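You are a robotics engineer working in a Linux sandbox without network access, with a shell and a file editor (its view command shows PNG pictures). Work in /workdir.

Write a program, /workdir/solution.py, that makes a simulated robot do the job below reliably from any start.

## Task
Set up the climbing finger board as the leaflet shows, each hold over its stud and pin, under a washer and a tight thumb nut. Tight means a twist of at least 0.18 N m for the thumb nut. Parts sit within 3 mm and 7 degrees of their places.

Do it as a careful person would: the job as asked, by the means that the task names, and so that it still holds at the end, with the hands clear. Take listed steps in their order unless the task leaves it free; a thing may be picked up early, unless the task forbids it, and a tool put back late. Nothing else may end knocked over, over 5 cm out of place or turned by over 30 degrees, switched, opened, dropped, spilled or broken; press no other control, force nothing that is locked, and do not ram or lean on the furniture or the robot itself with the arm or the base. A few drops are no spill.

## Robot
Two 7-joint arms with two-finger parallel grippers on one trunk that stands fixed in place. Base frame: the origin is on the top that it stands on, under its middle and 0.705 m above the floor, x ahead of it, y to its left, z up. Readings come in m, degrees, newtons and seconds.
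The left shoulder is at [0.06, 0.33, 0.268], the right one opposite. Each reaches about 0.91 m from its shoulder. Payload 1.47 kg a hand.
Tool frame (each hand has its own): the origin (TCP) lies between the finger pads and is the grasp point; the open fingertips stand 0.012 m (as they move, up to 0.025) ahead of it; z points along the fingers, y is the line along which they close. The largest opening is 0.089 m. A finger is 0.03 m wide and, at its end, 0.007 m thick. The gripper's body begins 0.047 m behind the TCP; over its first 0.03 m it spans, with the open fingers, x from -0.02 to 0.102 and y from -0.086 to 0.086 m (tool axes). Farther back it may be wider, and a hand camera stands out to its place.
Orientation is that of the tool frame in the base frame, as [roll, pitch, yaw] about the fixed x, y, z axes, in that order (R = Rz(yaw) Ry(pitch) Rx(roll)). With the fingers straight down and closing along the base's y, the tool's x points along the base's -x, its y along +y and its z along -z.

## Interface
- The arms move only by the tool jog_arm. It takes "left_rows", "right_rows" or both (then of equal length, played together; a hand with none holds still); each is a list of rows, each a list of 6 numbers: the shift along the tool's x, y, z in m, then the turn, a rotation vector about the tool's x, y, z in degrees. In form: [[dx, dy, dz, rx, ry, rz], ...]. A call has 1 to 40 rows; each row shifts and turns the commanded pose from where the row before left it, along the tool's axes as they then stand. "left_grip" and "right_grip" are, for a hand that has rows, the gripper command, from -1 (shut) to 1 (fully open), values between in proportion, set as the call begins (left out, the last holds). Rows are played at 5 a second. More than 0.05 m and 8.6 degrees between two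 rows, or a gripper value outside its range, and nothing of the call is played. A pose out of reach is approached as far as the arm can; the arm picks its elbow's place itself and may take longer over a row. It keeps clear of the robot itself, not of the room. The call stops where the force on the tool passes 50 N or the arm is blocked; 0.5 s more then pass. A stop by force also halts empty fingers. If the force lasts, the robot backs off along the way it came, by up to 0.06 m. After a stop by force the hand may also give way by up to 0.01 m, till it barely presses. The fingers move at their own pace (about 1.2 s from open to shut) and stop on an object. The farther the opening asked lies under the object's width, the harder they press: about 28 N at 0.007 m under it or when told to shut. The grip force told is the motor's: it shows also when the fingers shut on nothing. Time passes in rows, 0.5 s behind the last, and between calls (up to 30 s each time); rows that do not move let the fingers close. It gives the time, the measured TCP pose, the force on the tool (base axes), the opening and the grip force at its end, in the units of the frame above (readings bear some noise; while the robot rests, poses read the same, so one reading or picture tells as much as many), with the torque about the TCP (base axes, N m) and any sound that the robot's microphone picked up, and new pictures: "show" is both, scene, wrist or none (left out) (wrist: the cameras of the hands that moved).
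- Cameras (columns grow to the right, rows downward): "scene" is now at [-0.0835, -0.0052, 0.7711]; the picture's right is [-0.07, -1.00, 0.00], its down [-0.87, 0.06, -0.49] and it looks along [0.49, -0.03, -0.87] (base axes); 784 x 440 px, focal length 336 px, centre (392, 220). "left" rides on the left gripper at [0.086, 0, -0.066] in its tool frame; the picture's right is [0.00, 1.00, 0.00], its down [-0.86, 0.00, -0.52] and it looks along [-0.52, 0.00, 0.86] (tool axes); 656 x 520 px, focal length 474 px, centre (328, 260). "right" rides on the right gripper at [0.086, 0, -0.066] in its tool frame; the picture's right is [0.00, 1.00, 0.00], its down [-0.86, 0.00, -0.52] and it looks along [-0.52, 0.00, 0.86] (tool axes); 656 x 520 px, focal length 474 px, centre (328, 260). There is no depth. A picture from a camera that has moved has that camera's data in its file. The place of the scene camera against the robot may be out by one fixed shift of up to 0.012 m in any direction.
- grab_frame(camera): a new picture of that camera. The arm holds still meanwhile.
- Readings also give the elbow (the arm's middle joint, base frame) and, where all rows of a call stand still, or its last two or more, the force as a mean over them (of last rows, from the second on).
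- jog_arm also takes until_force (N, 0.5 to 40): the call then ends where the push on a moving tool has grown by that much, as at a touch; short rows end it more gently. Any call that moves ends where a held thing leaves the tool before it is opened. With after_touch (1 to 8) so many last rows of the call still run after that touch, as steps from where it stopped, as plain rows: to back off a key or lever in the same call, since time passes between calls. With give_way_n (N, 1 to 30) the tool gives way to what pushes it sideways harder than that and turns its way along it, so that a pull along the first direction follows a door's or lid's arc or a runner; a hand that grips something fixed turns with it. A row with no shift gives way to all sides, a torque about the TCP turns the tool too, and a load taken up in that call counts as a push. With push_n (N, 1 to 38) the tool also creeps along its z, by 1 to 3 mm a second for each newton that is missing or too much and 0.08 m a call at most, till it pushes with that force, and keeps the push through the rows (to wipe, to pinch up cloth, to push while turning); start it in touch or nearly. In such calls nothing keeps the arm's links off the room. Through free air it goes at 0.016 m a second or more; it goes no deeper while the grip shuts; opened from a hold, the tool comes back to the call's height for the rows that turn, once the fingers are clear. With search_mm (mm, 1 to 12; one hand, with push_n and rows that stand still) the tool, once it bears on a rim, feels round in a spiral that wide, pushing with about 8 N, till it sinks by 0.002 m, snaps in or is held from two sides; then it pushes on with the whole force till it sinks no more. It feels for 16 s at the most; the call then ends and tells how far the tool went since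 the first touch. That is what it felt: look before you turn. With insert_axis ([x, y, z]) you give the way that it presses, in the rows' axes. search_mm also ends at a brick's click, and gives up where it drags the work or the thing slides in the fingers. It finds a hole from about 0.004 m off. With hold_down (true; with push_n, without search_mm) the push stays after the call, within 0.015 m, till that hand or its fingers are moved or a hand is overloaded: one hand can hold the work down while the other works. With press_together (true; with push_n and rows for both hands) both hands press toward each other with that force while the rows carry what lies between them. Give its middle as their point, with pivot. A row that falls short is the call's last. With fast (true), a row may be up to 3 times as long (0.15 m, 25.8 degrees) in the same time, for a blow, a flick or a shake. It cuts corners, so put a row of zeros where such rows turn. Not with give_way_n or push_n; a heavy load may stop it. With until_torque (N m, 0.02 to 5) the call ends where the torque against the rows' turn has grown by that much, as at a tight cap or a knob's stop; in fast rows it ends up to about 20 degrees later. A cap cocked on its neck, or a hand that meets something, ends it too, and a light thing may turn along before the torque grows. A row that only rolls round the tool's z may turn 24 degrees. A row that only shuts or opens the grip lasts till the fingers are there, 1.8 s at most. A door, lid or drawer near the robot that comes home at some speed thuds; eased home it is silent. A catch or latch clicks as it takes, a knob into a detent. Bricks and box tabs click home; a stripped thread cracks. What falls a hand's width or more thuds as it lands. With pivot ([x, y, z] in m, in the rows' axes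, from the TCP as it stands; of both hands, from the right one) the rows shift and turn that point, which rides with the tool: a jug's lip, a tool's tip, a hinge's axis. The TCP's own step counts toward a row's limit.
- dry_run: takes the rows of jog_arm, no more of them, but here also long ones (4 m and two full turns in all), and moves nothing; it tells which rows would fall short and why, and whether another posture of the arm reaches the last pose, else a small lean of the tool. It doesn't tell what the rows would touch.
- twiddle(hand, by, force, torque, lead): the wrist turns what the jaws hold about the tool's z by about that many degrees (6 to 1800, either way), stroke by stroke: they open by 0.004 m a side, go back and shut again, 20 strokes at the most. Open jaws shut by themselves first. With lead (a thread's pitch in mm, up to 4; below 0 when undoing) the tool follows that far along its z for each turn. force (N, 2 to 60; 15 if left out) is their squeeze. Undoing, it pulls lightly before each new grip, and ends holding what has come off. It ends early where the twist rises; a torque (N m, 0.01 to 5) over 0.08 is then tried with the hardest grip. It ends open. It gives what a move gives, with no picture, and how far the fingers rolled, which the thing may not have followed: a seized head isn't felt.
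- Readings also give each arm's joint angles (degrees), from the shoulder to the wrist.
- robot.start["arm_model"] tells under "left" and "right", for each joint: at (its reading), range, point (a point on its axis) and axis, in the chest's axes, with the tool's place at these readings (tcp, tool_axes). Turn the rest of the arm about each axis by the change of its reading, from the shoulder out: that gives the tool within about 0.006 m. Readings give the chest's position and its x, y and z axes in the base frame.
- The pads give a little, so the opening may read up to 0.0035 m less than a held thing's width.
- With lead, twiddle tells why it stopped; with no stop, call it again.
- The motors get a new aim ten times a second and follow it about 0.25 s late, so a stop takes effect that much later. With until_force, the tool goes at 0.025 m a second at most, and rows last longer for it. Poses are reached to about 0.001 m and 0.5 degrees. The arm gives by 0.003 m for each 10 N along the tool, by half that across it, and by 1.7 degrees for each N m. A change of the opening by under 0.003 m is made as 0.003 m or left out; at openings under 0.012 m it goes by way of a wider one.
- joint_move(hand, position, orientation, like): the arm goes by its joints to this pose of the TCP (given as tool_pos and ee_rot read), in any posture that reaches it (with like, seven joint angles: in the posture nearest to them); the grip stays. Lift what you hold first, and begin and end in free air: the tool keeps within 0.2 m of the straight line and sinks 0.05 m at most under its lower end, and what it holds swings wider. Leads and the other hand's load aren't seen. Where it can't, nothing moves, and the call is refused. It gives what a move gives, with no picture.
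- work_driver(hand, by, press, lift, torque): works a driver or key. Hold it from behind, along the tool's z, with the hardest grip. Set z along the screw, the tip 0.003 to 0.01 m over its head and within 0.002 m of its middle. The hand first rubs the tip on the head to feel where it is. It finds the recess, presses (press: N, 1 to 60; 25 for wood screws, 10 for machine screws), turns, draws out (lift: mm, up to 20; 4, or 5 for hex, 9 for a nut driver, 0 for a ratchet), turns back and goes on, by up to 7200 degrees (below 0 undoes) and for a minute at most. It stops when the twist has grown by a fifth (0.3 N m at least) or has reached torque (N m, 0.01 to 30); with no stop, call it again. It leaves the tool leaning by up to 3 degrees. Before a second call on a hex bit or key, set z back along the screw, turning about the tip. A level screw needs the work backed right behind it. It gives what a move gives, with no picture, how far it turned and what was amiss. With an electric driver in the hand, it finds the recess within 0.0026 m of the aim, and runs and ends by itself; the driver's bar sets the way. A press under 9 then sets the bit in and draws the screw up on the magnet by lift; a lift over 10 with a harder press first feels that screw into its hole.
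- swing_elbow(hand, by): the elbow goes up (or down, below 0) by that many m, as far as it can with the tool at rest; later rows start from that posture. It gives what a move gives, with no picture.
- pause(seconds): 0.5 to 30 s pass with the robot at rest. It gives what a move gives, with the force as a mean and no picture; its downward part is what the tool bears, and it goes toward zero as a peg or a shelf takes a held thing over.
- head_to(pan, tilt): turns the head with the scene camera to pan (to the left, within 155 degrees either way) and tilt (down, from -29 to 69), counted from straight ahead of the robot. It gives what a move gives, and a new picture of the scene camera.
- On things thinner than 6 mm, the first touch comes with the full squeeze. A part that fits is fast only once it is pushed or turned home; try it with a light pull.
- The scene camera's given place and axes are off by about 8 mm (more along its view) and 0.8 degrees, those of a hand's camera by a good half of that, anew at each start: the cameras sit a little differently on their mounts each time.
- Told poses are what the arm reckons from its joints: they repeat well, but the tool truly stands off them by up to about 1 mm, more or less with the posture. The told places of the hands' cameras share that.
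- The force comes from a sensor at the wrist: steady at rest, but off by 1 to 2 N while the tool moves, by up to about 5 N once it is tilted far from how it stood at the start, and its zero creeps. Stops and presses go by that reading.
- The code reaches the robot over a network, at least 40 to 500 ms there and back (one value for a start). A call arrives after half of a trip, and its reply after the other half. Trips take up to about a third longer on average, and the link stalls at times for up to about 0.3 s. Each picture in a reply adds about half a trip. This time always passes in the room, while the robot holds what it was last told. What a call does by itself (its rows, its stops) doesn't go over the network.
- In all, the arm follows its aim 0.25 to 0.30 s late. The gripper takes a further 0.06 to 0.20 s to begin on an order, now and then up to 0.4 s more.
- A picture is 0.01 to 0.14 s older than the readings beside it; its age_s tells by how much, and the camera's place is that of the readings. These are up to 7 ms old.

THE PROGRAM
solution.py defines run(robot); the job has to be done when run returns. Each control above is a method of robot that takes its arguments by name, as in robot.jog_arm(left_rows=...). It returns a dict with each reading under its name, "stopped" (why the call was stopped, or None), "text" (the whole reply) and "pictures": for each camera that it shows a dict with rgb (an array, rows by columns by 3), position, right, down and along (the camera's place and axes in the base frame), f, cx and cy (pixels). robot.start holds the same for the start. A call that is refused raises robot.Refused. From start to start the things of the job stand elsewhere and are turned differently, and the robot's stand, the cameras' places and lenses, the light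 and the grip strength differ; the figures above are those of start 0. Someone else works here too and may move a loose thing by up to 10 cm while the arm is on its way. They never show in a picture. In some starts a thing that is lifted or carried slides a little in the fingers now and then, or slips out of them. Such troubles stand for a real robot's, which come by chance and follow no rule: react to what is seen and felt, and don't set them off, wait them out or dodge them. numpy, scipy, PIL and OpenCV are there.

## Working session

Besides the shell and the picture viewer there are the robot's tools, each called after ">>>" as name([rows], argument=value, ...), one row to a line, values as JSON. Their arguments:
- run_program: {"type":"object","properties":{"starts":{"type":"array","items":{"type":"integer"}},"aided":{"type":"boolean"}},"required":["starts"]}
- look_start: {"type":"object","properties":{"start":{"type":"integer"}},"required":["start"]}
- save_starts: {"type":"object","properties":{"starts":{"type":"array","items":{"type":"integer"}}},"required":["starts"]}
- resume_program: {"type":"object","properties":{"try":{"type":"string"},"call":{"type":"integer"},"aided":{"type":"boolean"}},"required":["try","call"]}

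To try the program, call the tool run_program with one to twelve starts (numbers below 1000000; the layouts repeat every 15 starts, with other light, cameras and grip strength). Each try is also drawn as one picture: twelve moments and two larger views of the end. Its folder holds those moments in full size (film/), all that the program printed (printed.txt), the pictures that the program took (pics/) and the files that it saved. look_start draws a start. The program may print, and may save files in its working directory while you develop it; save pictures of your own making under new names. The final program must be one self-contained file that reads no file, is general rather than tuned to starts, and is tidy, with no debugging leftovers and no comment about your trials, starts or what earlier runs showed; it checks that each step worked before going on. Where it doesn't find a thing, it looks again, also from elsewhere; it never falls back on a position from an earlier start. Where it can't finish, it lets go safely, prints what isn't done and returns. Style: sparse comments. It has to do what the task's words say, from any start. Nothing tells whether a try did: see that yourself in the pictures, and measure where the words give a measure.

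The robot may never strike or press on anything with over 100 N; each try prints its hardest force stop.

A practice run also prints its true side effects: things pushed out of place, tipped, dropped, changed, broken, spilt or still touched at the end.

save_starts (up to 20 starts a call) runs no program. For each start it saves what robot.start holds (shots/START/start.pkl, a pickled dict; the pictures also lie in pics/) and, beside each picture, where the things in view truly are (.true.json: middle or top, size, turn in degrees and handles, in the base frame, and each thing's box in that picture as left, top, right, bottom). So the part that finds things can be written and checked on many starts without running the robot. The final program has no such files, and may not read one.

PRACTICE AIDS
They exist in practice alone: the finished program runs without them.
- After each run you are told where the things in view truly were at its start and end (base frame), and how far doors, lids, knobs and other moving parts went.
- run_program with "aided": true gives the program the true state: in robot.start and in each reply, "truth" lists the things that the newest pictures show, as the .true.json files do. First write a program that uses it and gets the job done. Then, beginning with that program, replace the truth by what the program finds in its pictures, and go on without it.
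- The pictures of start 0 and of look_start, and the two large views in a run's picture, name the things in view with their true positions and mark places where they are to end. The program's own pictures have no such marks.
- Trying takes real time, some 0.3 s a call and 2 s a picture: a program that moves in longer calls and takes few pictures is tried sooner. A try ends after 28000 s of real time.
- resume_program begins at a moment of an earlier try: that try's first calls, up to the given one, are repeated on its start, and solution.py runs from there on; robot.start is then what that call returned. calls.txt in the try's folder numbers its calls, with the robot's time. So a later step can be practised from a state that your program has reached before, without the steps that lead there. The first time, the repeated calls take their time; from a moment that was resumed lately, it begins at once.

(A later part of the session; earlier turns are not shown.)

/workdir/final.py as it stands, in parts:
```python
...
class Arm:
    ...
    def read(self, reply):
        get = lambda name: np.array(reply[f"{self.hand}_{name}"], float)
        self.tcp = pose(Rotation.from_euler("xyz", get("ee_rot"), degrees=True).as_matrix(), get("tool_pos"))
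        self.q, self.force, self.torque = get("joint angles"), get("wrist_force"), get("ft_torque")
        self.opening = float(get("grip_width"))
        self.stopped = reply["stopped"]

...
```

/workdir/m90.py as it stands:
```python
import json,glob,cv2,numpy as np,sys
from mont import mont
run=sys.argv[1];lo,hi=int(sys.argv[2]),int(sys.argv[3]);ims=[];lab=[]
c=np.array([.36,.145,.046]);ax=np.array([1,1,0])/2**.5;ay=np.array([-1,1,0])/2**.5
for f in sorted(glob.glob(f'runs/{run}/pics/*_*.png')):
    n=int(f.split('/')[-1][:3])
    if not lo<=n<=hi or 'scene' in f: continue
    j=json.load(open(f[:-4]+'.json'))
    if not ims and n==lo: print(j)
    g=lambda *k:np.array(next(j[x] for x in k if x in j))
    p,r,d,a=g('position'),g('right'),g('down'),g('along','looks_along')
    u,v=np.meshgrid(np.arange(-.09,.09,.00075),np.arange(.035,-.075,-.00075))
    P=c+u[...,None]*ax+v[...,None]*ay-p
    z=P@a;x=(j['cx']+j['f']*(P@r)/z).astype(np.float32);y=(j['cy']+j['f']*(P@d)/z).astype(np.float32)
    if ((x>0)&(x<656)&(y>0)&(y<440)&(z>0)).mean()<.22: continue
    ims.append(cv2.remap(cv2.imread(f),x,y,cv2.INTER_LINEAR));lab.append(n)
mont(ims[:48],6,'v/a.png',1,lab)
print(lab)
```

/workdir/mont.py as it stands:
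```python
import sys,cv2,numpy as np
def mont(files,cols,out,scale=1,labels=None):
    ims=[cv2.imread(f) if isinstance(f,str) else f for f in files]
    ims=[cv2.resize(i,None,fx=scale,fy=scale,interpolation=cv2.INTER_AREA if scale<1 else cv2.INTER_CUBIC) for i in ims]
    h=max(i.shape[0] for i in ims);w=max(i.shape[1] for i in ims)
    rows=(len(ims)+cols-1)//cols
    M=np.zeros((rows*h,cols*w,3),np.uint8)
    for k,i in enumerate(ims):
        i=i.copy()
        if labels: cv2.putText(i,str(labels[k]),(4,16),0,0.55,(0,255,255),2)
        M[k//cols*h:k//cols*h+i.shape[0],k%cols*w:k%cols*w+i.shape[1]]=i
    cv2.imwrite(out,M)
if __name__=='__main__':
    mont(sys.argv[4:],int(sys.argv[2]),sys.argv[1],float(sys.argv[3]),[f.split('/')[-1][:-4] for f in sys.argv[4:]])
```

View /workdir/v/a.png

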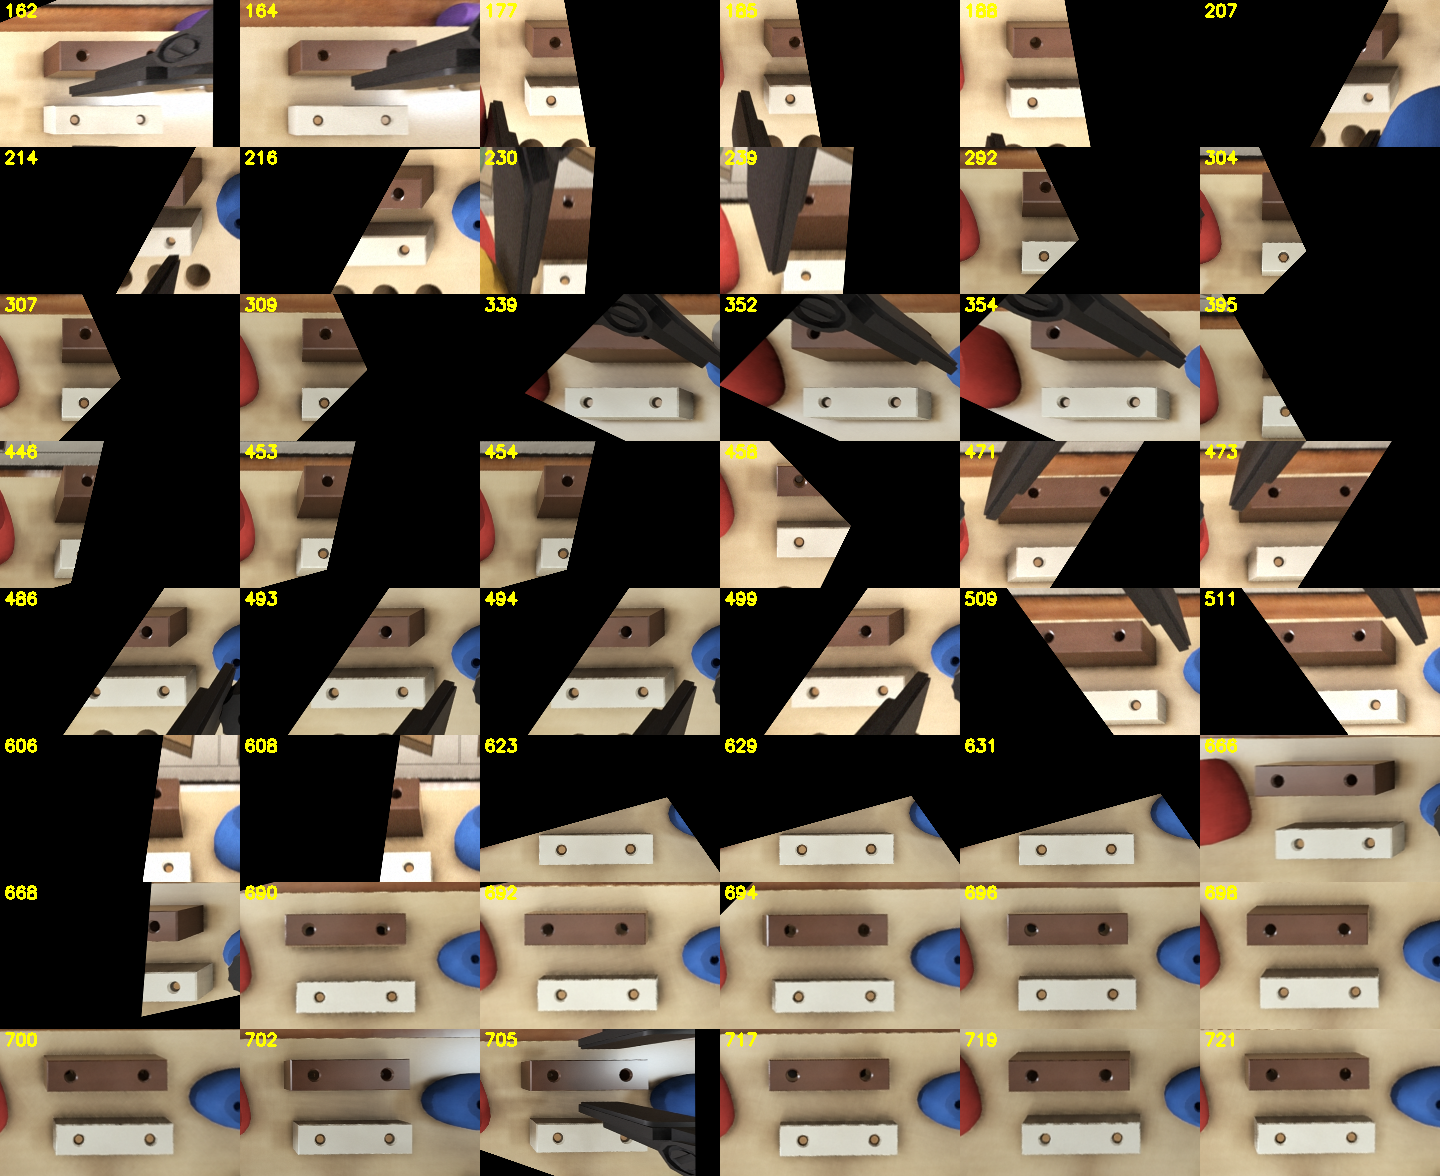

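```bash
cd /workdir; sed -i 's/    P=c+u\[...,None\]\*ax+v\[...,None\]\*ay-p/    P=c+u[...,None]*ax+v[...,None]*ay-p-(v<-.022)[...,None]*np.array([0,0,.006])/' m90.py; sed -i 's/,6,.v\/a.png.,1,lab/,5,"v\/a.png",1.25,lab/' m90.py; python m90.py 034_start90 440 696; python - <<'E'
import re
L=open('/workdir/runs/034_start90/calls.txt').read().split('\n')
print(' | '.join(l.replace(' s ',' ').replace('jog_arm','jog').replace('joint_move','jm').replace('grab_frame','PIC') for l in L[410:645]))
E
```

```text
[446, 453, 454, 458, 471, 473, 486, 493, 494, 499, 509, 511, 606, 608, 623, 629, 631, 666, 668, 690, 692, 694, 696]
411 634.4 jog | 412 637.5 jm | 413 639.7 jm | 414 639.8 PIC | 415 643.0 jog | 416 685.1 twiddle | 417 727.3 twiddle | 418 768.2 twiddle | 419 805.8 twiddle | 420 835.3 twiddle | 421 837.2 jog | 422 837.4 PIC | 423 838.4 jog | 424 838.6 PIC | 425 843.1 jog | 426 845.1 jog | 427 848.2 jog | 428 848.3 PIC | 429 852.5 jog | 430 852.7 PIC | 431 855.1 jog | 432 856.4 jog | 433 858.5 jog | 434 860.1 jog | 435 862.1 jm | 436 863.8 jog | 437 863.9 PIC | 438 865.6 jog | 439 866.7 jog | 440 868.0 jog | 441 870.7 jog | 442 872.0 jog | 443 873.9 jog | 444 874.1 PIC | 445 874.4 PIC | 446 878.1 jog | 447 882.2 jm | 448 884.9 jm | 449 885.0 PIC | 450 887.4 jog | 451 919.4 twiddle | 452 968.0 twiddle | 453 1008.2 twiddle | 454 1045.3 twiddle | 455 1057.5 twiddle | 456 1059.4 jog | 457 1059.6 PIC | 458 1060.6 jog | 459 1060.8 PIC | 460 1066.5 jog | 461 1068.9 jog | 462 1072.0 jog | 463 1072.2 PIC | 464 1075.6 jog | 465 1075.8 PIC | 466 1078.3 jog | 467 1079.8 jog | 468 1081.9 jog | 469 1083.4 jog | 470 1085.0 jm | 471 1086.5 jm | 472 1087.7 jm | 473 1089.4 jog | 474 1089.6 PIC | 475 1091.5 jog | 476 1092.8 jog | 477 1095.3 jog | 478 1096.4 jog | 479 1098.3 jog | 480 1098.5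 PIC | 481 1098.8 PIC | 482 1102.0 jm | 483 1104.2 jm | 484 1111.3 jog | 485 1111.5 PIC | 486 1114.0 jog | 487 1147.2 twiddle | 488 1198.1 twiddle | 489 1238.9 twiddle | 490 1284.6 twiddle | 491 1297.1 twiddle | 492 1299.1 jog | 493 1299.3 PIC | 494 1300.3 jog | 495 1300.4 PIC | 496 1305.5 jog | 497 1311.7 jog | 498 1314.2 jm | 499 1316.0 jm | 500 1316.2 PIC | 501 1318.8 jog | 502 1319.9 jog | 503 1321.0 jog | 504 1322.2 jog | 505 1323.3 jog | 506 1324.6 swing_elbow | 507 1325.8 jog | 508 1325.9 PIC | 509 1327.0 jog | 510 1328.1 jog | 511 1329.2 jog | 512 1330.2 swing_elbow | 513 1331.2 jog | 514 1332.8 jog | 515 1333.8 jog | 516 1334.9 jog | 517 1336.0 jog | 518 1336.9 jog | 519 1337.9 jog | 520 1338.8 jog | 521 1339.7 jog | 522 1340.6 jog | 523 1341.5 jog | 524 1343.4 jm | 525 1346.2 jm | 526 1348.7 jog | 527 1348.8 PIC | 528 1350.7 jog | 529 1351.8 jog | 530 1353.1 jog | 531 1355.3 jog | 532 1356.6 jog | 533 1358.5 jog | 534 1358.6 PIC | 535 1359.6 jog | 536 1359.8 PIC | 537 1363.1 jm | 538 1369.7 jog | 539 1369.8 PIC | 540 1372.3 jog | 541 1414.0 twiddle | 542 1454.7 twiddle | 543 1495.5 twiddle | 544 1531.6 twiddle | 545 1545.3 twiddle | 546 1547.2 jog | 547 1547.4 PIC | 548 1548.4 jog | 549 1548.5 PIC | 550 1550.8 jm | 551 1553.0 jm | 552 1555.0 jog | 553 1557.0 jm | 554 1557.2 PIC | 555 1558.9 jog | 556 1559.1 PIC | 557 1562.3 jog | 558 1563.9 jog | 559 1566.8 jog | 560 1568.1 jog | 561 1569.9 jm | 562 1571.3 jm | 563 1574.8 jog | 564 1575.0 PIC | 565 1576.9 jog | 566 1578.1 jog | 567 1582.2 jog | 568 1583.5 jog | 569 1585.2 jog | 570 1585.3 PIC | 571 1586.3 jog | 572 1586.5 PIC | 573 1589.1 jog | 574 1590.8 jog | 575 1590.9 PIC | 576 1592.6 jog | 577 1592.8 PIC | 578 1593.8 jog | 579 1594.9 jog | 580 1596.0 jog | 581 1597.2 jog | 582 1598.7 jog | 583 1599.8 jog |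 584 1600.9 jog | 585 1602.0 jog | 586 1602.9 jog | 587 1603.7 jog | 588 1604.7 jog | 589 1605.6 jog | 590 1606.5 jog | 591 1608.9 jm | 592 1613.0 jog | 593 1613.1 PIC | 594 1614.7 jog | 595 1615.7 jog | 596 1617.0 jog | 597 1621.1 jog | 598 1622.2 jog | 599 1623.9 jog | 600 1624.1 PIC | 601 1625.1 jog | 602 1625.2 PIC | 603 1628.8 jog | 604 1632.7 jm | 605 1636.3 jm | 606 1636.5 PIC | 607 1639.7 jog | 608 1639.9 PIC | 609 1643.1 jog | 610 1644.6 jog | 611 1647.5 jog | 612 1649.0 jog | 613 1651.1 jm | 614 1653.5 jm | 615 1655.2 jm | 616 1656.6 jm | 617 1659.9 jog | 618 1660.0 PIC | 619 1661.9 jog | 620 1663.0 jog | 621 1664.3 jog | 622 1668.2 jog | 623 1669.5 jog | 624 1671.2 jog | 625 1671.3 PIC | 626 1672.5 jog | 627 1672.7 PIC | 628 1675.2 jog | 629 1677.2 jog | 630 1677.4 PIC | 631 1679.7 jm | 632 1679.9 PIC | 633 1681.7 jog | 634 1682.0 PIC | 635 1685.0 jog | 636 1685.1 PIC | 637 1686.6 jog | 638 1686.9 PIC | 639 1689.3 jog | 640 1689.5 PIC | 641 1695.2 jog | 642 1695.4 PIC | 643 1698.0 jog | 644 1698.2 PIC | 645 1700.8 jog
```

View /workdir/v/a.png

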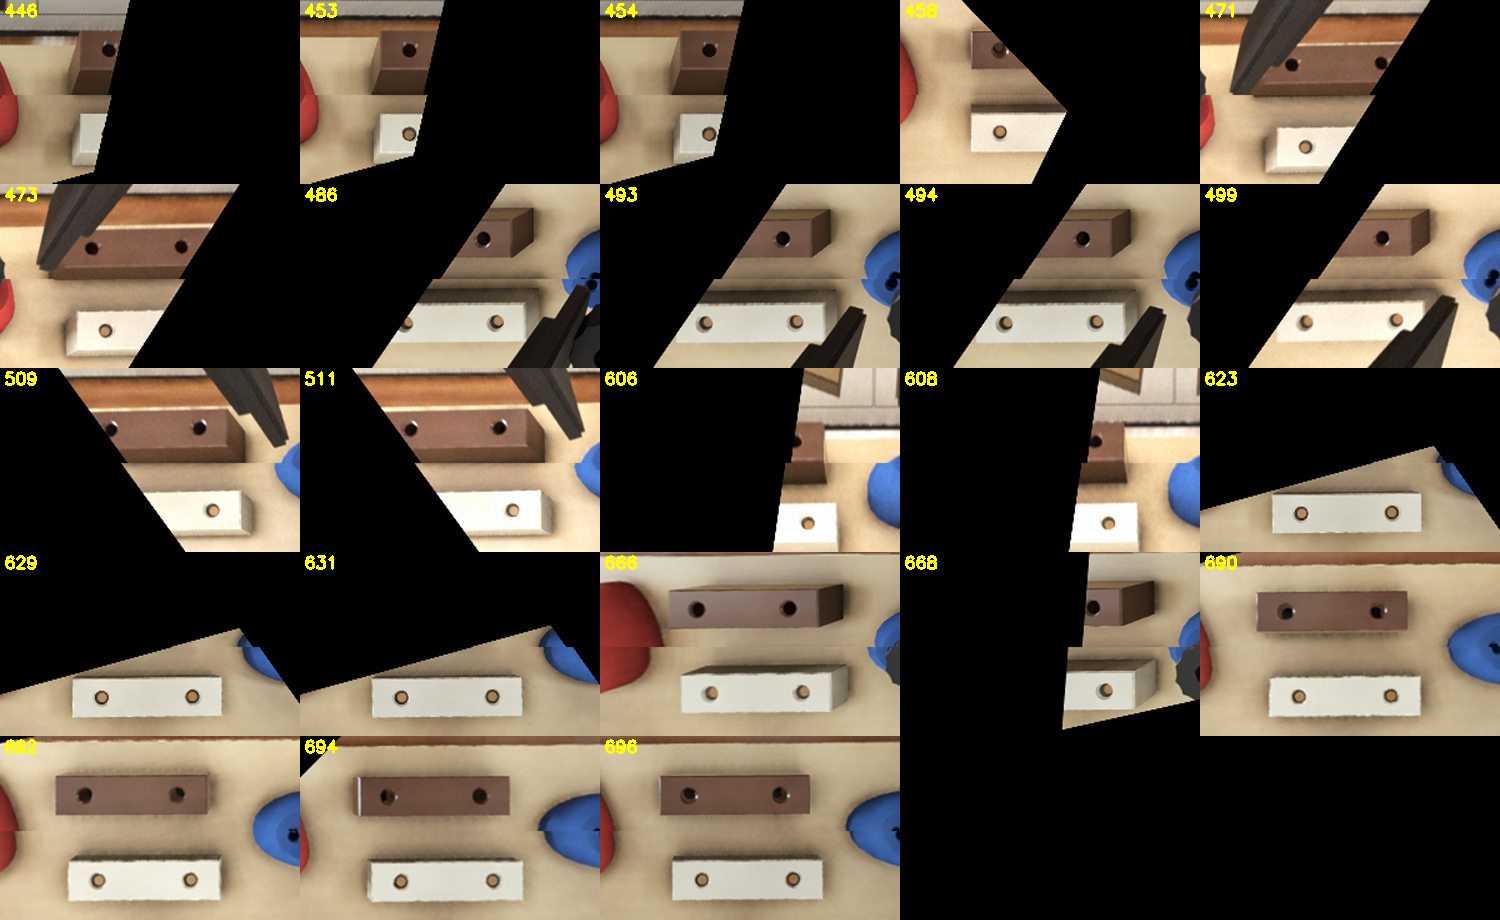

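```bash
cd /workdir; cmp solution.py final.py && echo same; wc -l solution.py; ls runs/034_start96 | head; cat runs/034_start96/printed.txt; ls runs/034_start96/pics | wc -l; ls runs/034_start96/film; tail -5 runs/034_start96/calls.txt
```

```text
same
2470 solution.py
calls.txt
film
film.png
pics
printed.txt
solution.py
Stopped: a thumb nut is nowhere to be seen. Not done: thumb nut, peg, peg, peg.
372
00_0s.png
01_39s.png
02_105s.png
03_153s.png
04_227s.png
05_347s.png
06_475s.png
07_653s.png
08_1007s.png
09_1234s.png
10_1473s.png
11_1649s.png
748 1642.5 s joint_move
749 1644.1 s joint_move
750 1645.2 s joint_move
751 1645.3 s grab_frame
752 1649.2 s jog_arm
```

View /workdir/runs/034_start96/film.png

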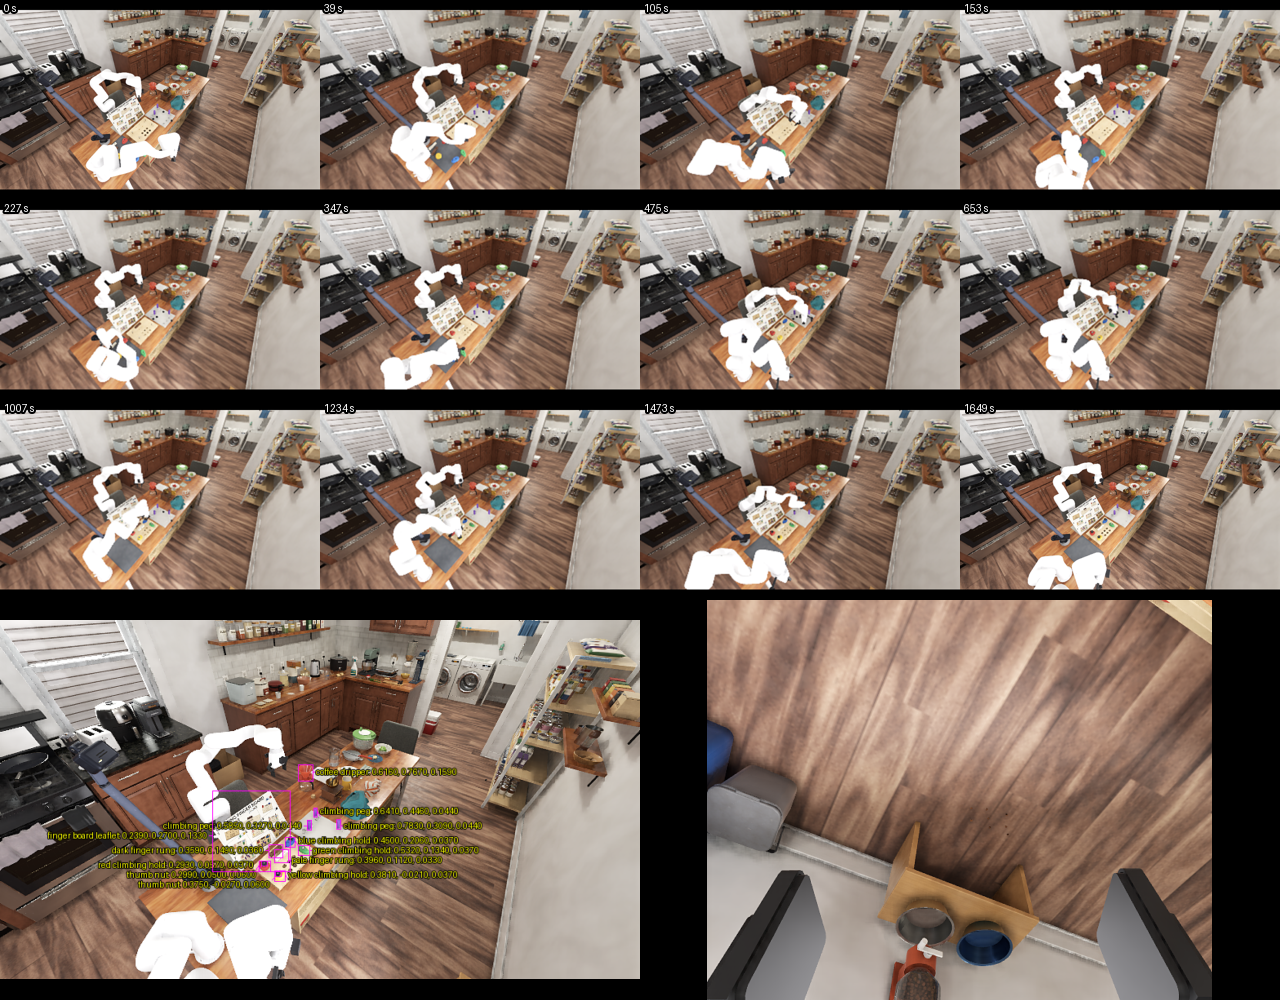

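```bash
cd /workdir; ls runs/034_start96/pics | grep png | tr '\n' ' '; echo; grep -n twiddle runs/034_start96/calls.txt | tr '\n' ';'; cat runs/034_start96/pics/$(ls runs/034_start96/pics | grep json | tail -1); cat mont.py
```

```text
000_left.png 000_right.png 000_scene.png 006_right.png 008_right.png 010_right.png 014_right.png 016_right.png 019_right.png 022_right.png 025_right.png 028_right.png 030_right.png 033_right.png 035_right.png 037_right.png 040_right.png 042_right.png 044_right.png 048_left.png 050_left.png 053_left.png 055_left.png 059_left.png 062_left.png 090_left.png 092_left.png 095_left.png 097_left.png 099_left.png 103_left.png 108_right.png 111_right.png 115_right.png 117_right.png 119_right.png 123_right.png 125_right.png 135_right.png 143_right.png 145_right.png 153_right.png 156_right.png 162_right.png 164_right.png 166_right.png 171_right.png 173_right.png 183_right.png 190_right.png 192_right.png 195_right.png 197_right.png 205_right.png 213_right.png 215_right.png 218_right.png 220_right.png 229_right.png 236_right.png 238_right.png 241_right.png 243_right.png 251_right.png 259_right.png 261_right.png 264_right.png 266_right.png 276_right.png 283_right.png 285_right.png 293_left.png 300_left.png 317_left.png 326_left.png 330_left.png 332_left.png 338_left.png 347_left.png 364_left.png 374_left.png 377_left.png 379_left.png 383_left.png 391_left.png 407_left.png 412_left.png 415_left.png 417_left.png 423_left.png 432_left.png 453_left.png 458_left.png 461_left.png 463_left.png 467_left.png 469_left.png 476_left.png 483_left.png 484_left.png 488_right.png 503_right.png 505_right.png 509_left.png 511_left.png 518_left.png 524_left.png 525_left.png 529_right.png 539_right.png 541_right.png 547_left.png 554_left.png 572_left.png 579_left.png 580_left.png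 585_right.png 595_right.png 597_right.png 603_left.png 611_left.png 635_left.png 637_left.png 639_left.png 641_left.png 643_left.png 645_left.png 647_left.png 649_left.png 651_left.png 653_left.png 655_left.png 657_left.png 659_left.png 661_left.png 663_left.png 665_left.png 667_left.png 670_left.png 674_right.png 676_right.png 678_right.png 680_right.png 682_right.png 684_right.png 687_left.png 689_left.png 691_left.png 693_left.png 695_left.png 697_left.png 699_left.png 701_left.png 703_left.png 705_left.png 707_left.png 709_left.png 711_left.png 713_left.png 715_left.png 717_left.png 719_left.png 721_left.png 723_left.png 725_left.png 728_left.png 731_left.png 733_left.png 735_left.png 764_left.png 766_left.png 769_left.png 772_right.png 774_right.png 776_right.png 778_right.png 781_right.png 783_right.png 785_right.png 787_right.png 792_right.png 798_right.png 800_right.png 802_right.png 806_right.png 810_right.png 
447:447 733.6 s twiddle;448:448 774.3 s twiddle;449:449 814.7 s twiddle;450:450 862.7 s twiddle;451:451 893.4 s twiddle;452:452 906.4 s twiddle;453:453 918.7 s twiddle;483:483 1007.3 s twiddle;484:484 1047.7 s twiddle;485:485 1088.0 s twiddle;486:486 1125.4 s twiddle;487:487 1138.7 s twiddle;535:535 1233.9 s twiddle;536:536 1284.5 s twiddle;537:537 1326.4 s twiddle;538:538 1370.7 s twiddle;539:539 1383.3 s twiddle;{"position": [0.05, -0.1479, 0.2697], "right": [-0.4376, 0.8374, 0.3275], "down": [0.8511, 0.5033, -0.1497], "along": [-0.2902, 0.2132, -0.9329], "f": 474.1, "cx": 328.0, "cy": 260.0, "age_s": 0.031}import sys,cv2,numpy as np
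def mont(files,cols,out,scale=1,labels=None):
    ims=[cv2.imread(f) if isinstance(f,str) else f for f in files]
    ims=[cv2.resize(i,None,fx=scale,fy=scale,interpolation=cv2.INTER_AREA if scale<1 else cv2.INTER_CUBIC) for i in ims]
    h=max(i.shape[0] for i in ims);w=max(i.shape[1] for i in ims)
    rows=(len(ims)+cols-1)//cols
    M=np.zeros((rows*h,cols*w,3),np.uint8)
    for k,i in enumerate(ims):
        i=i.copy()
        if labels: cv2.putText(i,str(labels[k]),(4,16),0,0.55,(0,255,255),2)
        M[k//cols*h:k//cols*h+i.shape[0],k%cols*w:k%cols*w+i.shape[1]]=i
    cv2.imwrite(out,M)
if __name__=='__main__':
    mont(sys.argv[4:],int(sys.argv[2]),sys.argv[1],float(sys.argv[3]),[f.split('/')[-1][:-4] for f in sys.argv[4:]])
```

```bash
cd /workdir; wc -l src/*; cat src/j_job.py
```

```text
   127 src/a_geom.py
   122 src/b_kin.py
   142 src/c_shapes.py
   146 src/d_view.py
    92 src/e0_fit.py
   227 src/e1_find.py
   200 src/f_room.py
   367 src/g_arm.py
   329 src/h_survey.py
   277 src/i_plan.py
   466 src/j_job.py
  2495 total
# ---------------------------------------------------------------- doing the job

PITCH = 1.25    # mm
TIGHT = 0.27    # N m
SQUEEZE = 10 * MM
ATTEMPTS = 12


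def entry_level(shape):
    """The height at which a part first meets what it goes on or into."""
    return BOARD_TOP if shape is PEG else DOWEL_TOP if shape in RUNGS.values() else STUD_TOP


def lined_up(shape, T, goal):
    """The goal; for a round part that is at T, with the spin that it has."""
    return pose(swing(T[:3, 2], goal[:3, 2]) @ T[:3, :3], goal[:3, 3]) if shape.round else goal


def sits_at(shape, T, goal):
    """Whether a part at T is at the goal; a nut may be anywhere on its thread."""
    off = inv(goal) @ T
    turned = angle_between(off[:3, 2], UP) if shape.round else turn_between(off, np.eye(4))
    if shape.reversible:
        turned = min(turned, 180 - turned)
    x, y, z = apply(off, shape.middle) - shape.middle
    return turned < 6 and np.hypot(x, y) < 2.7 * MM and -2.5 * MM < z < 2.5 * MM + NUT_START * (shape is NUT)


def seen_at(shape, goal, views):
    """The part's pose, if the pictures show such a part at the goal."""
    guesses = [goal @ flat_pose(0, 0, 0, spin) for spin in ((0, 10, 20) if shape is NUT else (0,))]
    tilt = 0.5 if shape in RUNGS.values() else 3
    found = best_fit(shape, guesses, views, doubts=(2, 2, 2, tilt, tilt, 10), reaches=(8, 5, 3, 2))
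    note('seen_at', shape.name, show(inv(goal) @ found.pose), 'sc %.2f h %.2f seen %.2f' % (found.score, found.holes, found.seen))  #D
    near = np.abs(apply(found.pose, shape.middle) - apply(goal, shape.middle))[2] < 2.5 * MM
    return found.pose if found.score > 0.5 and near and sits_at(shape, found.pose, goal) else None


class Job(Bench):
    def __init__(self, robot):
        super().__init__(robot)
        self.done = {}    # the part of each finished step

    def on_board(self, part):
        return self.room.on_board(part.middle)

    def plan_with(self, parts, make):
        """The best plan that make(planner, limit) gives for one of the parts, with the nearer arm if it can."""
        nearest = self.nearest_arm(parts[0].middle)
        for arm in (nearest, nearest.other):
            arm.other.park()
            best = None
            for stretch, good_enough in ((False, 4), (True, 7.5)):
                for part in parts:
                    if not best or best.cost > good_enough:
                        best = make(Planner(self.room, arm, part, stretch), best.cost if best else np.inf) or best
            if best:
                return best
        return None

    def plan_aside(self, parts, away_from=None):
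        """A plan that sets one of the parts down upright or, as a step toward that, on its side."""
        def make(planner, limit):
            on_side = (25 if planner.part.moved else 5, 90)
            return planner.aside(righting_tilts(planner.part.shape) + [on_side], away_from, limit)

        return self.plan_with(parts, make)

    def choose(self, shape, target):
        """The next move toward the target: straight there, by way of a better grasp, or to clear the way."""
        others = [part for kind in STOCK if kind is not shape for part in self.loose(kind)]
        for stray in filter(self.on_board, others):
            plan = self.plan_aside([stray], apply(self.room.board, target[:3, 3]))
            if plan:
                return plan
        reach = lambda part: np.linalg.norm(self.nearest_arm(part.middle).kin.shoulder[:2] - part.middle[:2])
        parts = sorted(self.loose(shape),
                       key=lambda part: reach(part) - 0.3 * abs(part.pose[2, 2]) + 0.1 * len(part.failures))
        for group in filter(None, (list(filter(self.on_board, parts)), parts)):
            plan = self.plan_with(group, lambda planner, limit: planner.direct(target, limit))
            if plan and not plan.part.moved:
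                planner = Planner(self.room, plan.arm, plan.part)
                plan = planner.aside(righting_tilts(shape), limit=plan.cost - 2.5) or plan
            plan = plan or self.plan_aside(group)
            if plan:
                return plan
        crowding = [(other.solid.gap(part.middle) - 0.6 * other.middle[2], other, part)
                    for part in parts for other in others + parts if other is not part and part.studied]
        for gap, other, part in sorted(crowding, key=lambda entry: entry[0]):
            plan = gap < 0.07 and self.plan_aside([other], part.middle)
            if plan:
                return plan
        return None

    def dislodge(self, part):
        """Pushes a part that lies between the board and the mat or tray out into the open."""
        arm = self.nearest_arm(part.middle)
        self.take_turn(arm)
        stroke = Planner(self.room, arm, part).shove()
        note('SHOVE', part.shape.name, arm.hand, stroke and [show(inv(self.room.board) @ T) for T in stroke])  #D
        if stroke:
            arm.go(arm.raised(stroke[0]), stroke)
            arm.set_opening(0)
            arm.must_jog(stroke[0], step=0.004, until_force=5)
            arm.jog(stroke[1], step=0.005, until_force=5)
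            part.move(shifted(part.pose, arm.tcp[:3, 3] - stroke[0][:3, 3]))
            arm.rise()

    def look_past_pegs(self, arm):
        """A picture without the places where a peg in the board could be taken for the one that is handled."""
        view = arm.look()
        for part in self.room.parts:
            if part.placed and part.shape is PEG:
                view.cover(PEG.bodies, part.pose)
        return view

    def track(self, part, views):
        """Refines the part's pose from close by, and checks that the last picture still shows it there."""
        shape = part.shape
        found = refit(shape, part.pose, views, (3, 3, 0.6, 6, 6, 8), (12, 8, 5, 3, 2))
        last = fit(shape, found.pose, views[-1:], (0.5, 0.5, 0.5, 2, 2, 2), reaches=(3, 2))
        moved = np.linalg.norm(apply(found.pose, shape.middle) - part.middle)
        note('track', part.shape.name, show(found.pose), 'sc %.2f h %.2f seen %.2f last %.2f moved %.1f turn %.1f' % (found.score, found.holes, found.seen, last.score, moved * 1e3, turn_between(found.pose, part.pose)))  #D
        if last.score < 0.33 or moved > (5 if found.convincing else 2.5) * MM:
            raise Trouble(f"the {shape.name} is not where it was")
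        part.move(lined_up(shape, part.pose, found.pose) if shape in (WASHER, PEG) else found.pose)

    def pick(self, plan):
        arm, part = plan.arm, plan.part
        self.take_turn(arm)
        planned, middle = part.pose @ plan.tool, part.middle
        arm.go(arm.raised(planned), [planned])
        hemmed_in, views = arm.elbow_gap(planned) < 0.02, []

        def aim():
            """Close to the leaflet the tool is only shifted, as a slight turn can throw the elbow about."""
            views.append(arm.look())
            self.track(part, views)
            return shifted(planned, part.middle - middle) if hemmed_in else part.pose @ plan.tool

        T = aim()
        top = apply(part.pose, part.shape.points)[:, 2].max()
        near = shifted(T, approach(T) * (top + 6 * MM - fingertips(T, plan.width)[:, 2].min()))
        arm.must_jog(near, step=0.005, opening=plan.opening, until_force=6)
        T, unloaded = aim(), arm.force
        way = approach(T) * distance(T, near)
        arm.must_jog(shifted(T, way), T, step=0.003, until_force=6)
        arm.set_opening(plan.width - SQUEEZE)
        note('closed %.1f of %.1f' % (arm.opening * 1e3, plan.width * 1e3), 'F', arm.force, show(inv(T) @ arm.tcp))  #D
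        if not -5 * MM < arm.opening - plan.width < 3 * MM:
            arm.set_opening(plan.opening)
            raise Trouble(f"the fingers missed the {part.shape.name}")
        gripped = arm.tcp
        if self.room.in_hole(part.shape, part.pose):
            way = part.pose[:3, 2] * 0.025
        arm.load, arm.grip = part, pose(p=(inv(gripped) @ T)[:3, 3] * (1, 0, 1)) @ inv(plan.tool)
        for _ in range(3):
            if arm.jog(shifted(gripped, way), step=0.003, until_force=6) or unloaded[2] - arm.force[2] > 3:
                break
        note('lifted', arm.force - unloaded)  #D
        if unloaded[2] - arm.force[2] > 3 or distance(arm.tcp, gripped) < 5 * MM:
            arm.jog(gripped, step=0.003)
            self.let_go(arm, plan.opening)
            raise Trouble(f"the {part.shape.name} does not come free")
        arm.rise()

    def sight_load(self, arm, view):
        """Sees how the part sits in the fingers, where it may have slid, most likely downward."""
        shape, up, across = arm.load.shape, approach(arm.tcp), arm.tcp[:3, 1]
        axes, spin = np.c_[np.cross(across, up), across, up], 1 if shape.round else 4
        held, back = arm.tcp @ arm.grip @ pose(p=shape.middle), pose(p=-shape.middle)
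        slides = [nudged(held, np.r_[axes @ (x, 0, z) * MM, across * np.radians(tilt)]) @ back
                  for x, z in ((0, 0), (0, -3), (0, -7), (-5, 0), (5, 0)) for tilt in (-12, 0, 12)]
        fits = [fit(shape, held @ back, [view], (1, 0.4, 0.5, 1, 3, spin), axes)]
        fits += [fit(shape, T, [view], (0.5, 0.4, 2, 1.5, 8, spin), axes) for T in slides]

        def belief(found):
            x, _, z = (apply(found.pose, shape.middle) - held[:3, 3]) @ axes / MM
            return found.merit - 0.05 * abs(x) - max(0.04 * z, -0.012 * z) - 0.003 * turn_between(found.pose, held)

        found = max(fits, key=lambda f: belief(f) + 0.03 * (f is fits[0]))
        for f in {fits[0]: 0, found: 0}: note('in hand', shape.name, (apply(f.pose, shape.middle) - held[:3, 3]) @ axes * 1e3, np.degrees(rotvec(f.pose[:3, :3] @ held[:3, :3].T)) @ axes, 'sc %.2f h %.2f seen %.2f open %.1f' % (f.score, f.holes, f.seen, arm.opening * 1e3))  #D
        if found.convincing or found is fits[0] and found.score > 0.4:
            arm.grip = inv(arm.tcp) @ found.pose
        arm.load.move(arm.tcp @ arm.grip)

    def tool_for(self, arm, goal, above=0.0):
        return shifted(lined_up(arm.load.shape, arm.tcp @ arm.grip, goal), UP * above) @ inv(arm.grip)

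    def bring(self, plan, above):
        """Carries the part to about that height over its goal."""
        arm, T = plan.arm, plan.goal @ plan.tool
        arm.go(arm.raised(T, arm.load, arm.grip), [T])
        if not arm.jog(shifted(T, UP * above), step=0.005, until_force=4):
            arm.must_jog(shifted(arm.tcp, UP * 0.006))

    def let_go(self, arm, opening):
        part, arm.load = arm.load, None
        part.move(arm.tcp @ arm.grip)
        part.doubted = True
        arm.set_opening(opening)
        arm.must_jog(shifted(arm.tcp, approach(arm.tcp) * 0.03), step=0.006)

    def set_aside(self, plan):
        arm = plan.arm
        self.bring(plan, 0.012)
        self.sight_load(arm, arm.look())
        arm.jog(self.tool_for(arm, plan.goal, 0.012), until_force=4)
        arm.jog(self.tool_for(arm, plan.goal, -2 * MM), step=0.0012, until_force=3)
        plan.part.moved = True
        self.let_go(arm, plan.release)

    def feel_way(self, arm, free_force, free_torque):
        """Leans lightly on what the part has met and yields to the push of the chamfers. Returns whether it sank."""
        shape, top, square = arm.load.shape, arm.tcp[2, 3], 0
        firm = 2 if shape is WASHER else 3.5
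        for _ in range(14):
            push, lever = arm.force - free_force, apply(arm.tcp @ arm.grip, shape.middle) - arm.tcp[:3, 3]
            sideways = np.linalg.norm(push[:2])
            twist = 0 if shape.round else (arm.torque - free_torque - np.cross(lever, push))[2]
            note('feel', push, 'tw %.3f' % twist, (arm.tcp @ arm.grip)[:3, 3] * 1e3)  #D
            if top - arm.tcp[2, 3] > 2.5 * MM and push[2] < firm:
                return True
            square += push[2] > firm and sideways < 0.2 * push[2] and abs(twist) < 0.02
            if square > 2:
                break
            shift = np.r_[push[:2] * min(0.5, 0.8 / (sideways + 0.01)), np.clip(0.5 * (push[2] - 1.5 * firm), -0.8, 1)]
            spin = np.radians(np.clip(8 * twist, -0.7, 0.7)) * UP
            arm.play([nudged(arm.tcp, np.r_[shift * MM - np.cross(spin, lever), spin])], rest=3)
        return False

    def press_home(self, arm, level):
        """Pushes the part straight down to the level, feeling its way in where it catches."""
        washer = arm.load.shape is WASHER
        arm.play([], rest=3)
        free, left = (arm.force, arm.torque), lambda: (arm.tcp @ arm.grip)[2, 3] - level
        for _ in range(4):
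            arm.jog(shifted(arm.tcp, -UP * (left() + 2 * MM * (not washer))), step=0.0016,
                    until_force=2.5 if washer else 5)
            note('left %.1f' % (left() * 1e3), 'F', arm.force, show(arm.tcp @ arm.grip))  #D
            if left() < 2 * MM or not self.feel_way(arm, *free):
                break
        return left() < 3.2 * MM

    def mount(self, plan):
        arm, shape, room = plan.arm, plan.part.shape, self.room
        place = inv(room.board) @ plan.goal
        above = entry_level(shape) - apply(place, shape.points)[:, 2].min() + 4 * MM
        self.bring(plan, above)
        for ahead, aside in ((0, 0), (2.2, 0), (-2.2, 0), (0, 0), (0, 2.2), (0, -2.2), (4.2, 0), (-4.2, 0)):
            view = self.look_past_pegs(arm)
            self.sight_load(arm, view)
            self.follow_board([view])
            across = unit(arm.tcp[:3, 1] * (1, 1, 0))
            goal = shifted(room.board @ place, (np.cross(across, UP) * ahead + across * aside) * MM)
            if self.board_doubted:
                raise Trouble("the finger board is not where it was")
            if min(room.hand_gaps(self.tool_for(arm, room.board @ place), (arm.opening,), arm.load)) < -1.5 * MM:
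                raise Trouble(f"the {shape.name} has slid too far in the fingers")
            for _ in range(2):
                if distance(arm.tcp, self.tool_for(arm, goal, above)) > 0.5 * MM:
                    arm.play([self.tool_for(arm, goal, above)], step=0.002, rest=1, until_force=6)
            note('aimed', show(inv(shifted(goal, UP * above)) @ arm.tcp @ arm.grip))  #D
            start = arm.tcp
            if self.press_home(arm, goal[2, 3]) and (shape is not WASHER or self.still_level(arm)):
                return self.let_go(arm, plan.release)
            arm.must_jog(shifted(arm.tcp, UP * (start[2, 3] - arm.tcp[2, 3])), step=0.004)
        raise Trouble(f"the {shape.name} does not go home")

    def still_level(self, arm):
        """A washer that met the stud with its face has been tipped in the fingers."""
        found = fit(WASHER, arm.tcp @ arm.grip, [arm.look()], (1, 1, 1, 3, 3, 1), reaches=(6, 4, 2.5, 2))
        note('level', show(inv(arm.tcp @ arm.grip) @ found.pose), 'sc %.2f h %.2f' % (found.score, found.holes))  #D
        return found.score > 0.5

    def confirm(self, arm, shape, target):
        """The part's pose if the hand's camera shows it at its place on the board while the hand rises."""
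        views = [self.look_past_pegs(arm)]
        arm.rise()
        views.append(self.look_past_pegs(arm))
        self.follow_board(views)
        return seen_at(shape, self.room.board @ target, views)

    def straddle(self, nut, target):
        """Sets open fingers beside two flats of a nut, with the arm free to turn it; returns that arm.

        The elbow wanders while the wrist turns, so the arm that stands farther from the leaflet comes first.
        """
        def way(arm, pinch):
            T = nut.pose @ pinch.tool(0, 0, pinch.depths[0])
            then = [T @ pose(turn(2, roll)) for roll in (0, 60, 120, 180, 210)]
            return arm.best_posture(arm.raised(T), then)[1], then

        for arm in sorted(self.arms, key=lambda arm: -self.room.leaflet_gap(arm.kin.shoulder)):
            arm.other.park()
            arm.rise()
            cost, then = min((way(arm, pinch) for pinch in pinches(NUT)[:12]), key=lambda option: option[0])
            if cost < np.inf:
                arm.go(arm.raised(then[0]), then)
                height = nut.pose[2, 3] - (self.room.board @ target)[2, 3]
                self.follow_board([arm.look()])
                off = (self.room.board @ target)[:3, 3] + UP * min(height, NUT_START) - nut.pose[:3, 3]
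                nut.move(shifted(nut.pose, off))
                arm.must_jog(shifted(then[0], off), step=0.005, opening=0.044, until_force=6)
                note('straddle', arm.hand, arm.q, show(arm.tcp), off * 1e3)  #D
                return arm
        raise Trouble("no arm can turn the thumb nut")

    def twist(self, arm, by):
        """Turns the nut between the fingers; returns how far, and whether it stopped at the full torque."""
        rolled = arm.call("twiddle", hand=arm.hand, by=by, lead=PITCH, torque=TIGHT)["fingers rolled"] or 0
        return rolled, "torque asked for" in (arm.stopped or "")

    def screw(self, nut, target):
        """Turns a nut down its stud; returns whether it is tight on its washer."""
        arm = self.straddle(nut, target)
        seat = self.room.board @ target
        grip, turned, tight = inv(arm.tcp) @ nut.pose, 0.0, False
        needed = (nut.pose[2, 3] - seat[2, 3]) / MM / PITCH * 360
        while not tight and turned < needed + 1200:
            rolled, stalled = self.twist(arm, 600)
            turned += max(rolled, 30)
            if stalled:
                rolled, stalled = self.twist(arm, 120)
                turned, tight = turned + rolled, stalled and rolled < 60
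            nut.move(lined_up(NUT, arm.tcp @ grip, shifted(seat, UP * max(needed - turned, 0) / 360 * PITCH * MM)))
            note('turned %.0f of %.0f' % (turned, needed), arm.q, 'gap %.1f' % (arm.gaps(arm.q[None], True)[0] * 1e3), show(arm.tcp))  #D
            if not tight and arm.gaps(arm.q[None], True)[0] < 0.012:
                break
        jammed = tight and turned < needed - 800
        if jammed:
            arm.call("twiddle", hand=arm.hand, by=-max(turned, 90), lead=-PITCH, force=40)
            arm.set_opening(0.044)
        arm.must_jog(shifted(arm.tcp, UP * 0.03), step=0.006)
        seen, again = self.confirm(arm, NUT, target) is not None, nut.tightened
        nut.tightened = tight and not jammed
        return nut.tightened and (seen or again)

    def recover(self):
        """Empties the hands and takes them out from among the parts."""
        for arm in self.arms:
            for _ in range(3):
                try:
                    arm.rise()
                    plan = arm.load and Planner(self.room, arm, arm.load).unload()
                    if plan:
                        self.set_aside(plan)
                    if not arm.load:
                        break
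                except Trouble as trouble:
                    note('RECOVER', trouble)  #D
                    continue
            if arm.load:
                arm.jog(shifted(arm.tcp, -UP * arm.tcp[2, 3]), step=0.004, until_force=4)
                self.let_go(arm, arm.opening + 8 * MM)

    def fetch(self, shape, target):
        """Makes one move toward the target; returns the part if it is then seen there."""
        plan = self.choose(shape, target)
        if not plan:
            for part in self.loose(shape):
                part.doubted = True
                if part.studied:
                    self.dislodge(part)
                part.studied = True
            raise Trouble(f"no grasp reaches the {shape.name}")
        arm, part, grasp = plan.arm, plan.part, plan.part.pose @ plan.tool
        note('PLAN', part.shape.name, plan.mounts, arm.hand, 'cost %.1f' % plan.cost, show(grasp), '->', show(plan.goal @ plan.tool), 'open %.0f' % (plan.opening * 1e3))  #D
        try:
            self.pick(plan)
            if not plan.mounts:
                return self.set_aside(plan)
            self.mount(plan)
        except Trouble:
            part.doubted = True
            part.failures.append(grasp)
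            raise
        T = self.confirm(arm, shape, shifted(target, UP * NUT_START * (shape is NUT)))
        if T is None:
            return None
        part.move(T)
        return part

    def attempt(self, shape, target):
        """Returns the part once it is at the target for good."""
        self.find_doubted()
        self.seek(shape)
        there = [part for part in self.loose(shape) if sits_at(shape, part.pose, self.room.board @ target)]
        part = there[0] if there else self.fetch(shape, target)
        if not part:
            return None
        if shape is NUT:
            part.move(lined_up(NUT, part.pose, flat_pose(*part.pose[:3, 3])))
            part.doubted = True
            if not self.screw(part, target):
                return None
        part.move(lined_up(shape, flat_pose(0, 0, 0, heading(part.pose[:, 0])), self.room.board @ target))
        part.placed, part.doubted = True, False
        return part

    def persist(self, action, attempts):
        """The action's first result, or None; the hands are cleared after each attempt that goes wrong."""
        for left in reversed(range(attempts)):
            try:
                result = action()
            except Trouble as trouble:
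                note('TROUBLE', trouble)  #D
                if isinstance(trouble, Lost) or not left:
                    raise
                self.recover()
                continue
            if result:
                return result
        return None

    def do_step(self, k):
        shape, target = self.steps[k]
        part = self.persist(lambda: self.attempt(shape, target), ATTEMPTS)
        if not part:
            raise Lost(f"the {shape.name} could not be put in place")
        self.done[k] = part

    def inspect(self):
        """Looks the board over, and reopens the step of each rung or peg that is not seen at its place."""
        views = self.persist(self.survey_board, 3)
        for k, part in list(self.done.items()):
            if (part.shape is PEG or part.shape in RUNGS.values()) and seen_at(part.shape, part.pose, views) is None:
                part.placed, part.doubted = False, True
                del self.done[k]

    def build(self):
        for k in range(len(self.steps)):
            if k not in self.done:
                save_state(self, f'state{k}.pkl'); note('STEP', k)  #D
                self.do_step(k)

    def work(self):
        self.persist(self.survey, 3)
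        self.build()
        self.inspect()
        self.build()

    def withdraw(self):
        self.recover()
        for arm in self.arms:
            arm.park()

    def undone(self):
        if not self.steps:
            return "the whole set-up"
        left = [shape.name for k, (shape, _) in enumerate(self.steps) if k not in self.done]
        return ", ".join(left) or "the last check"


def run(robot):
    job = Job(robot)
    try:
        job.work()
    except Exception as trouble:
        print(f"Stopped: {trouble}. Not done: {job.undone()}.")
        import traceback; note(traceback.format_exc())  #D
    try:
        job.withdraw()
    except Trouble as trouble:
        print(f"The arms are not parked: {trouble}.")
    save_state(job)  #D
```

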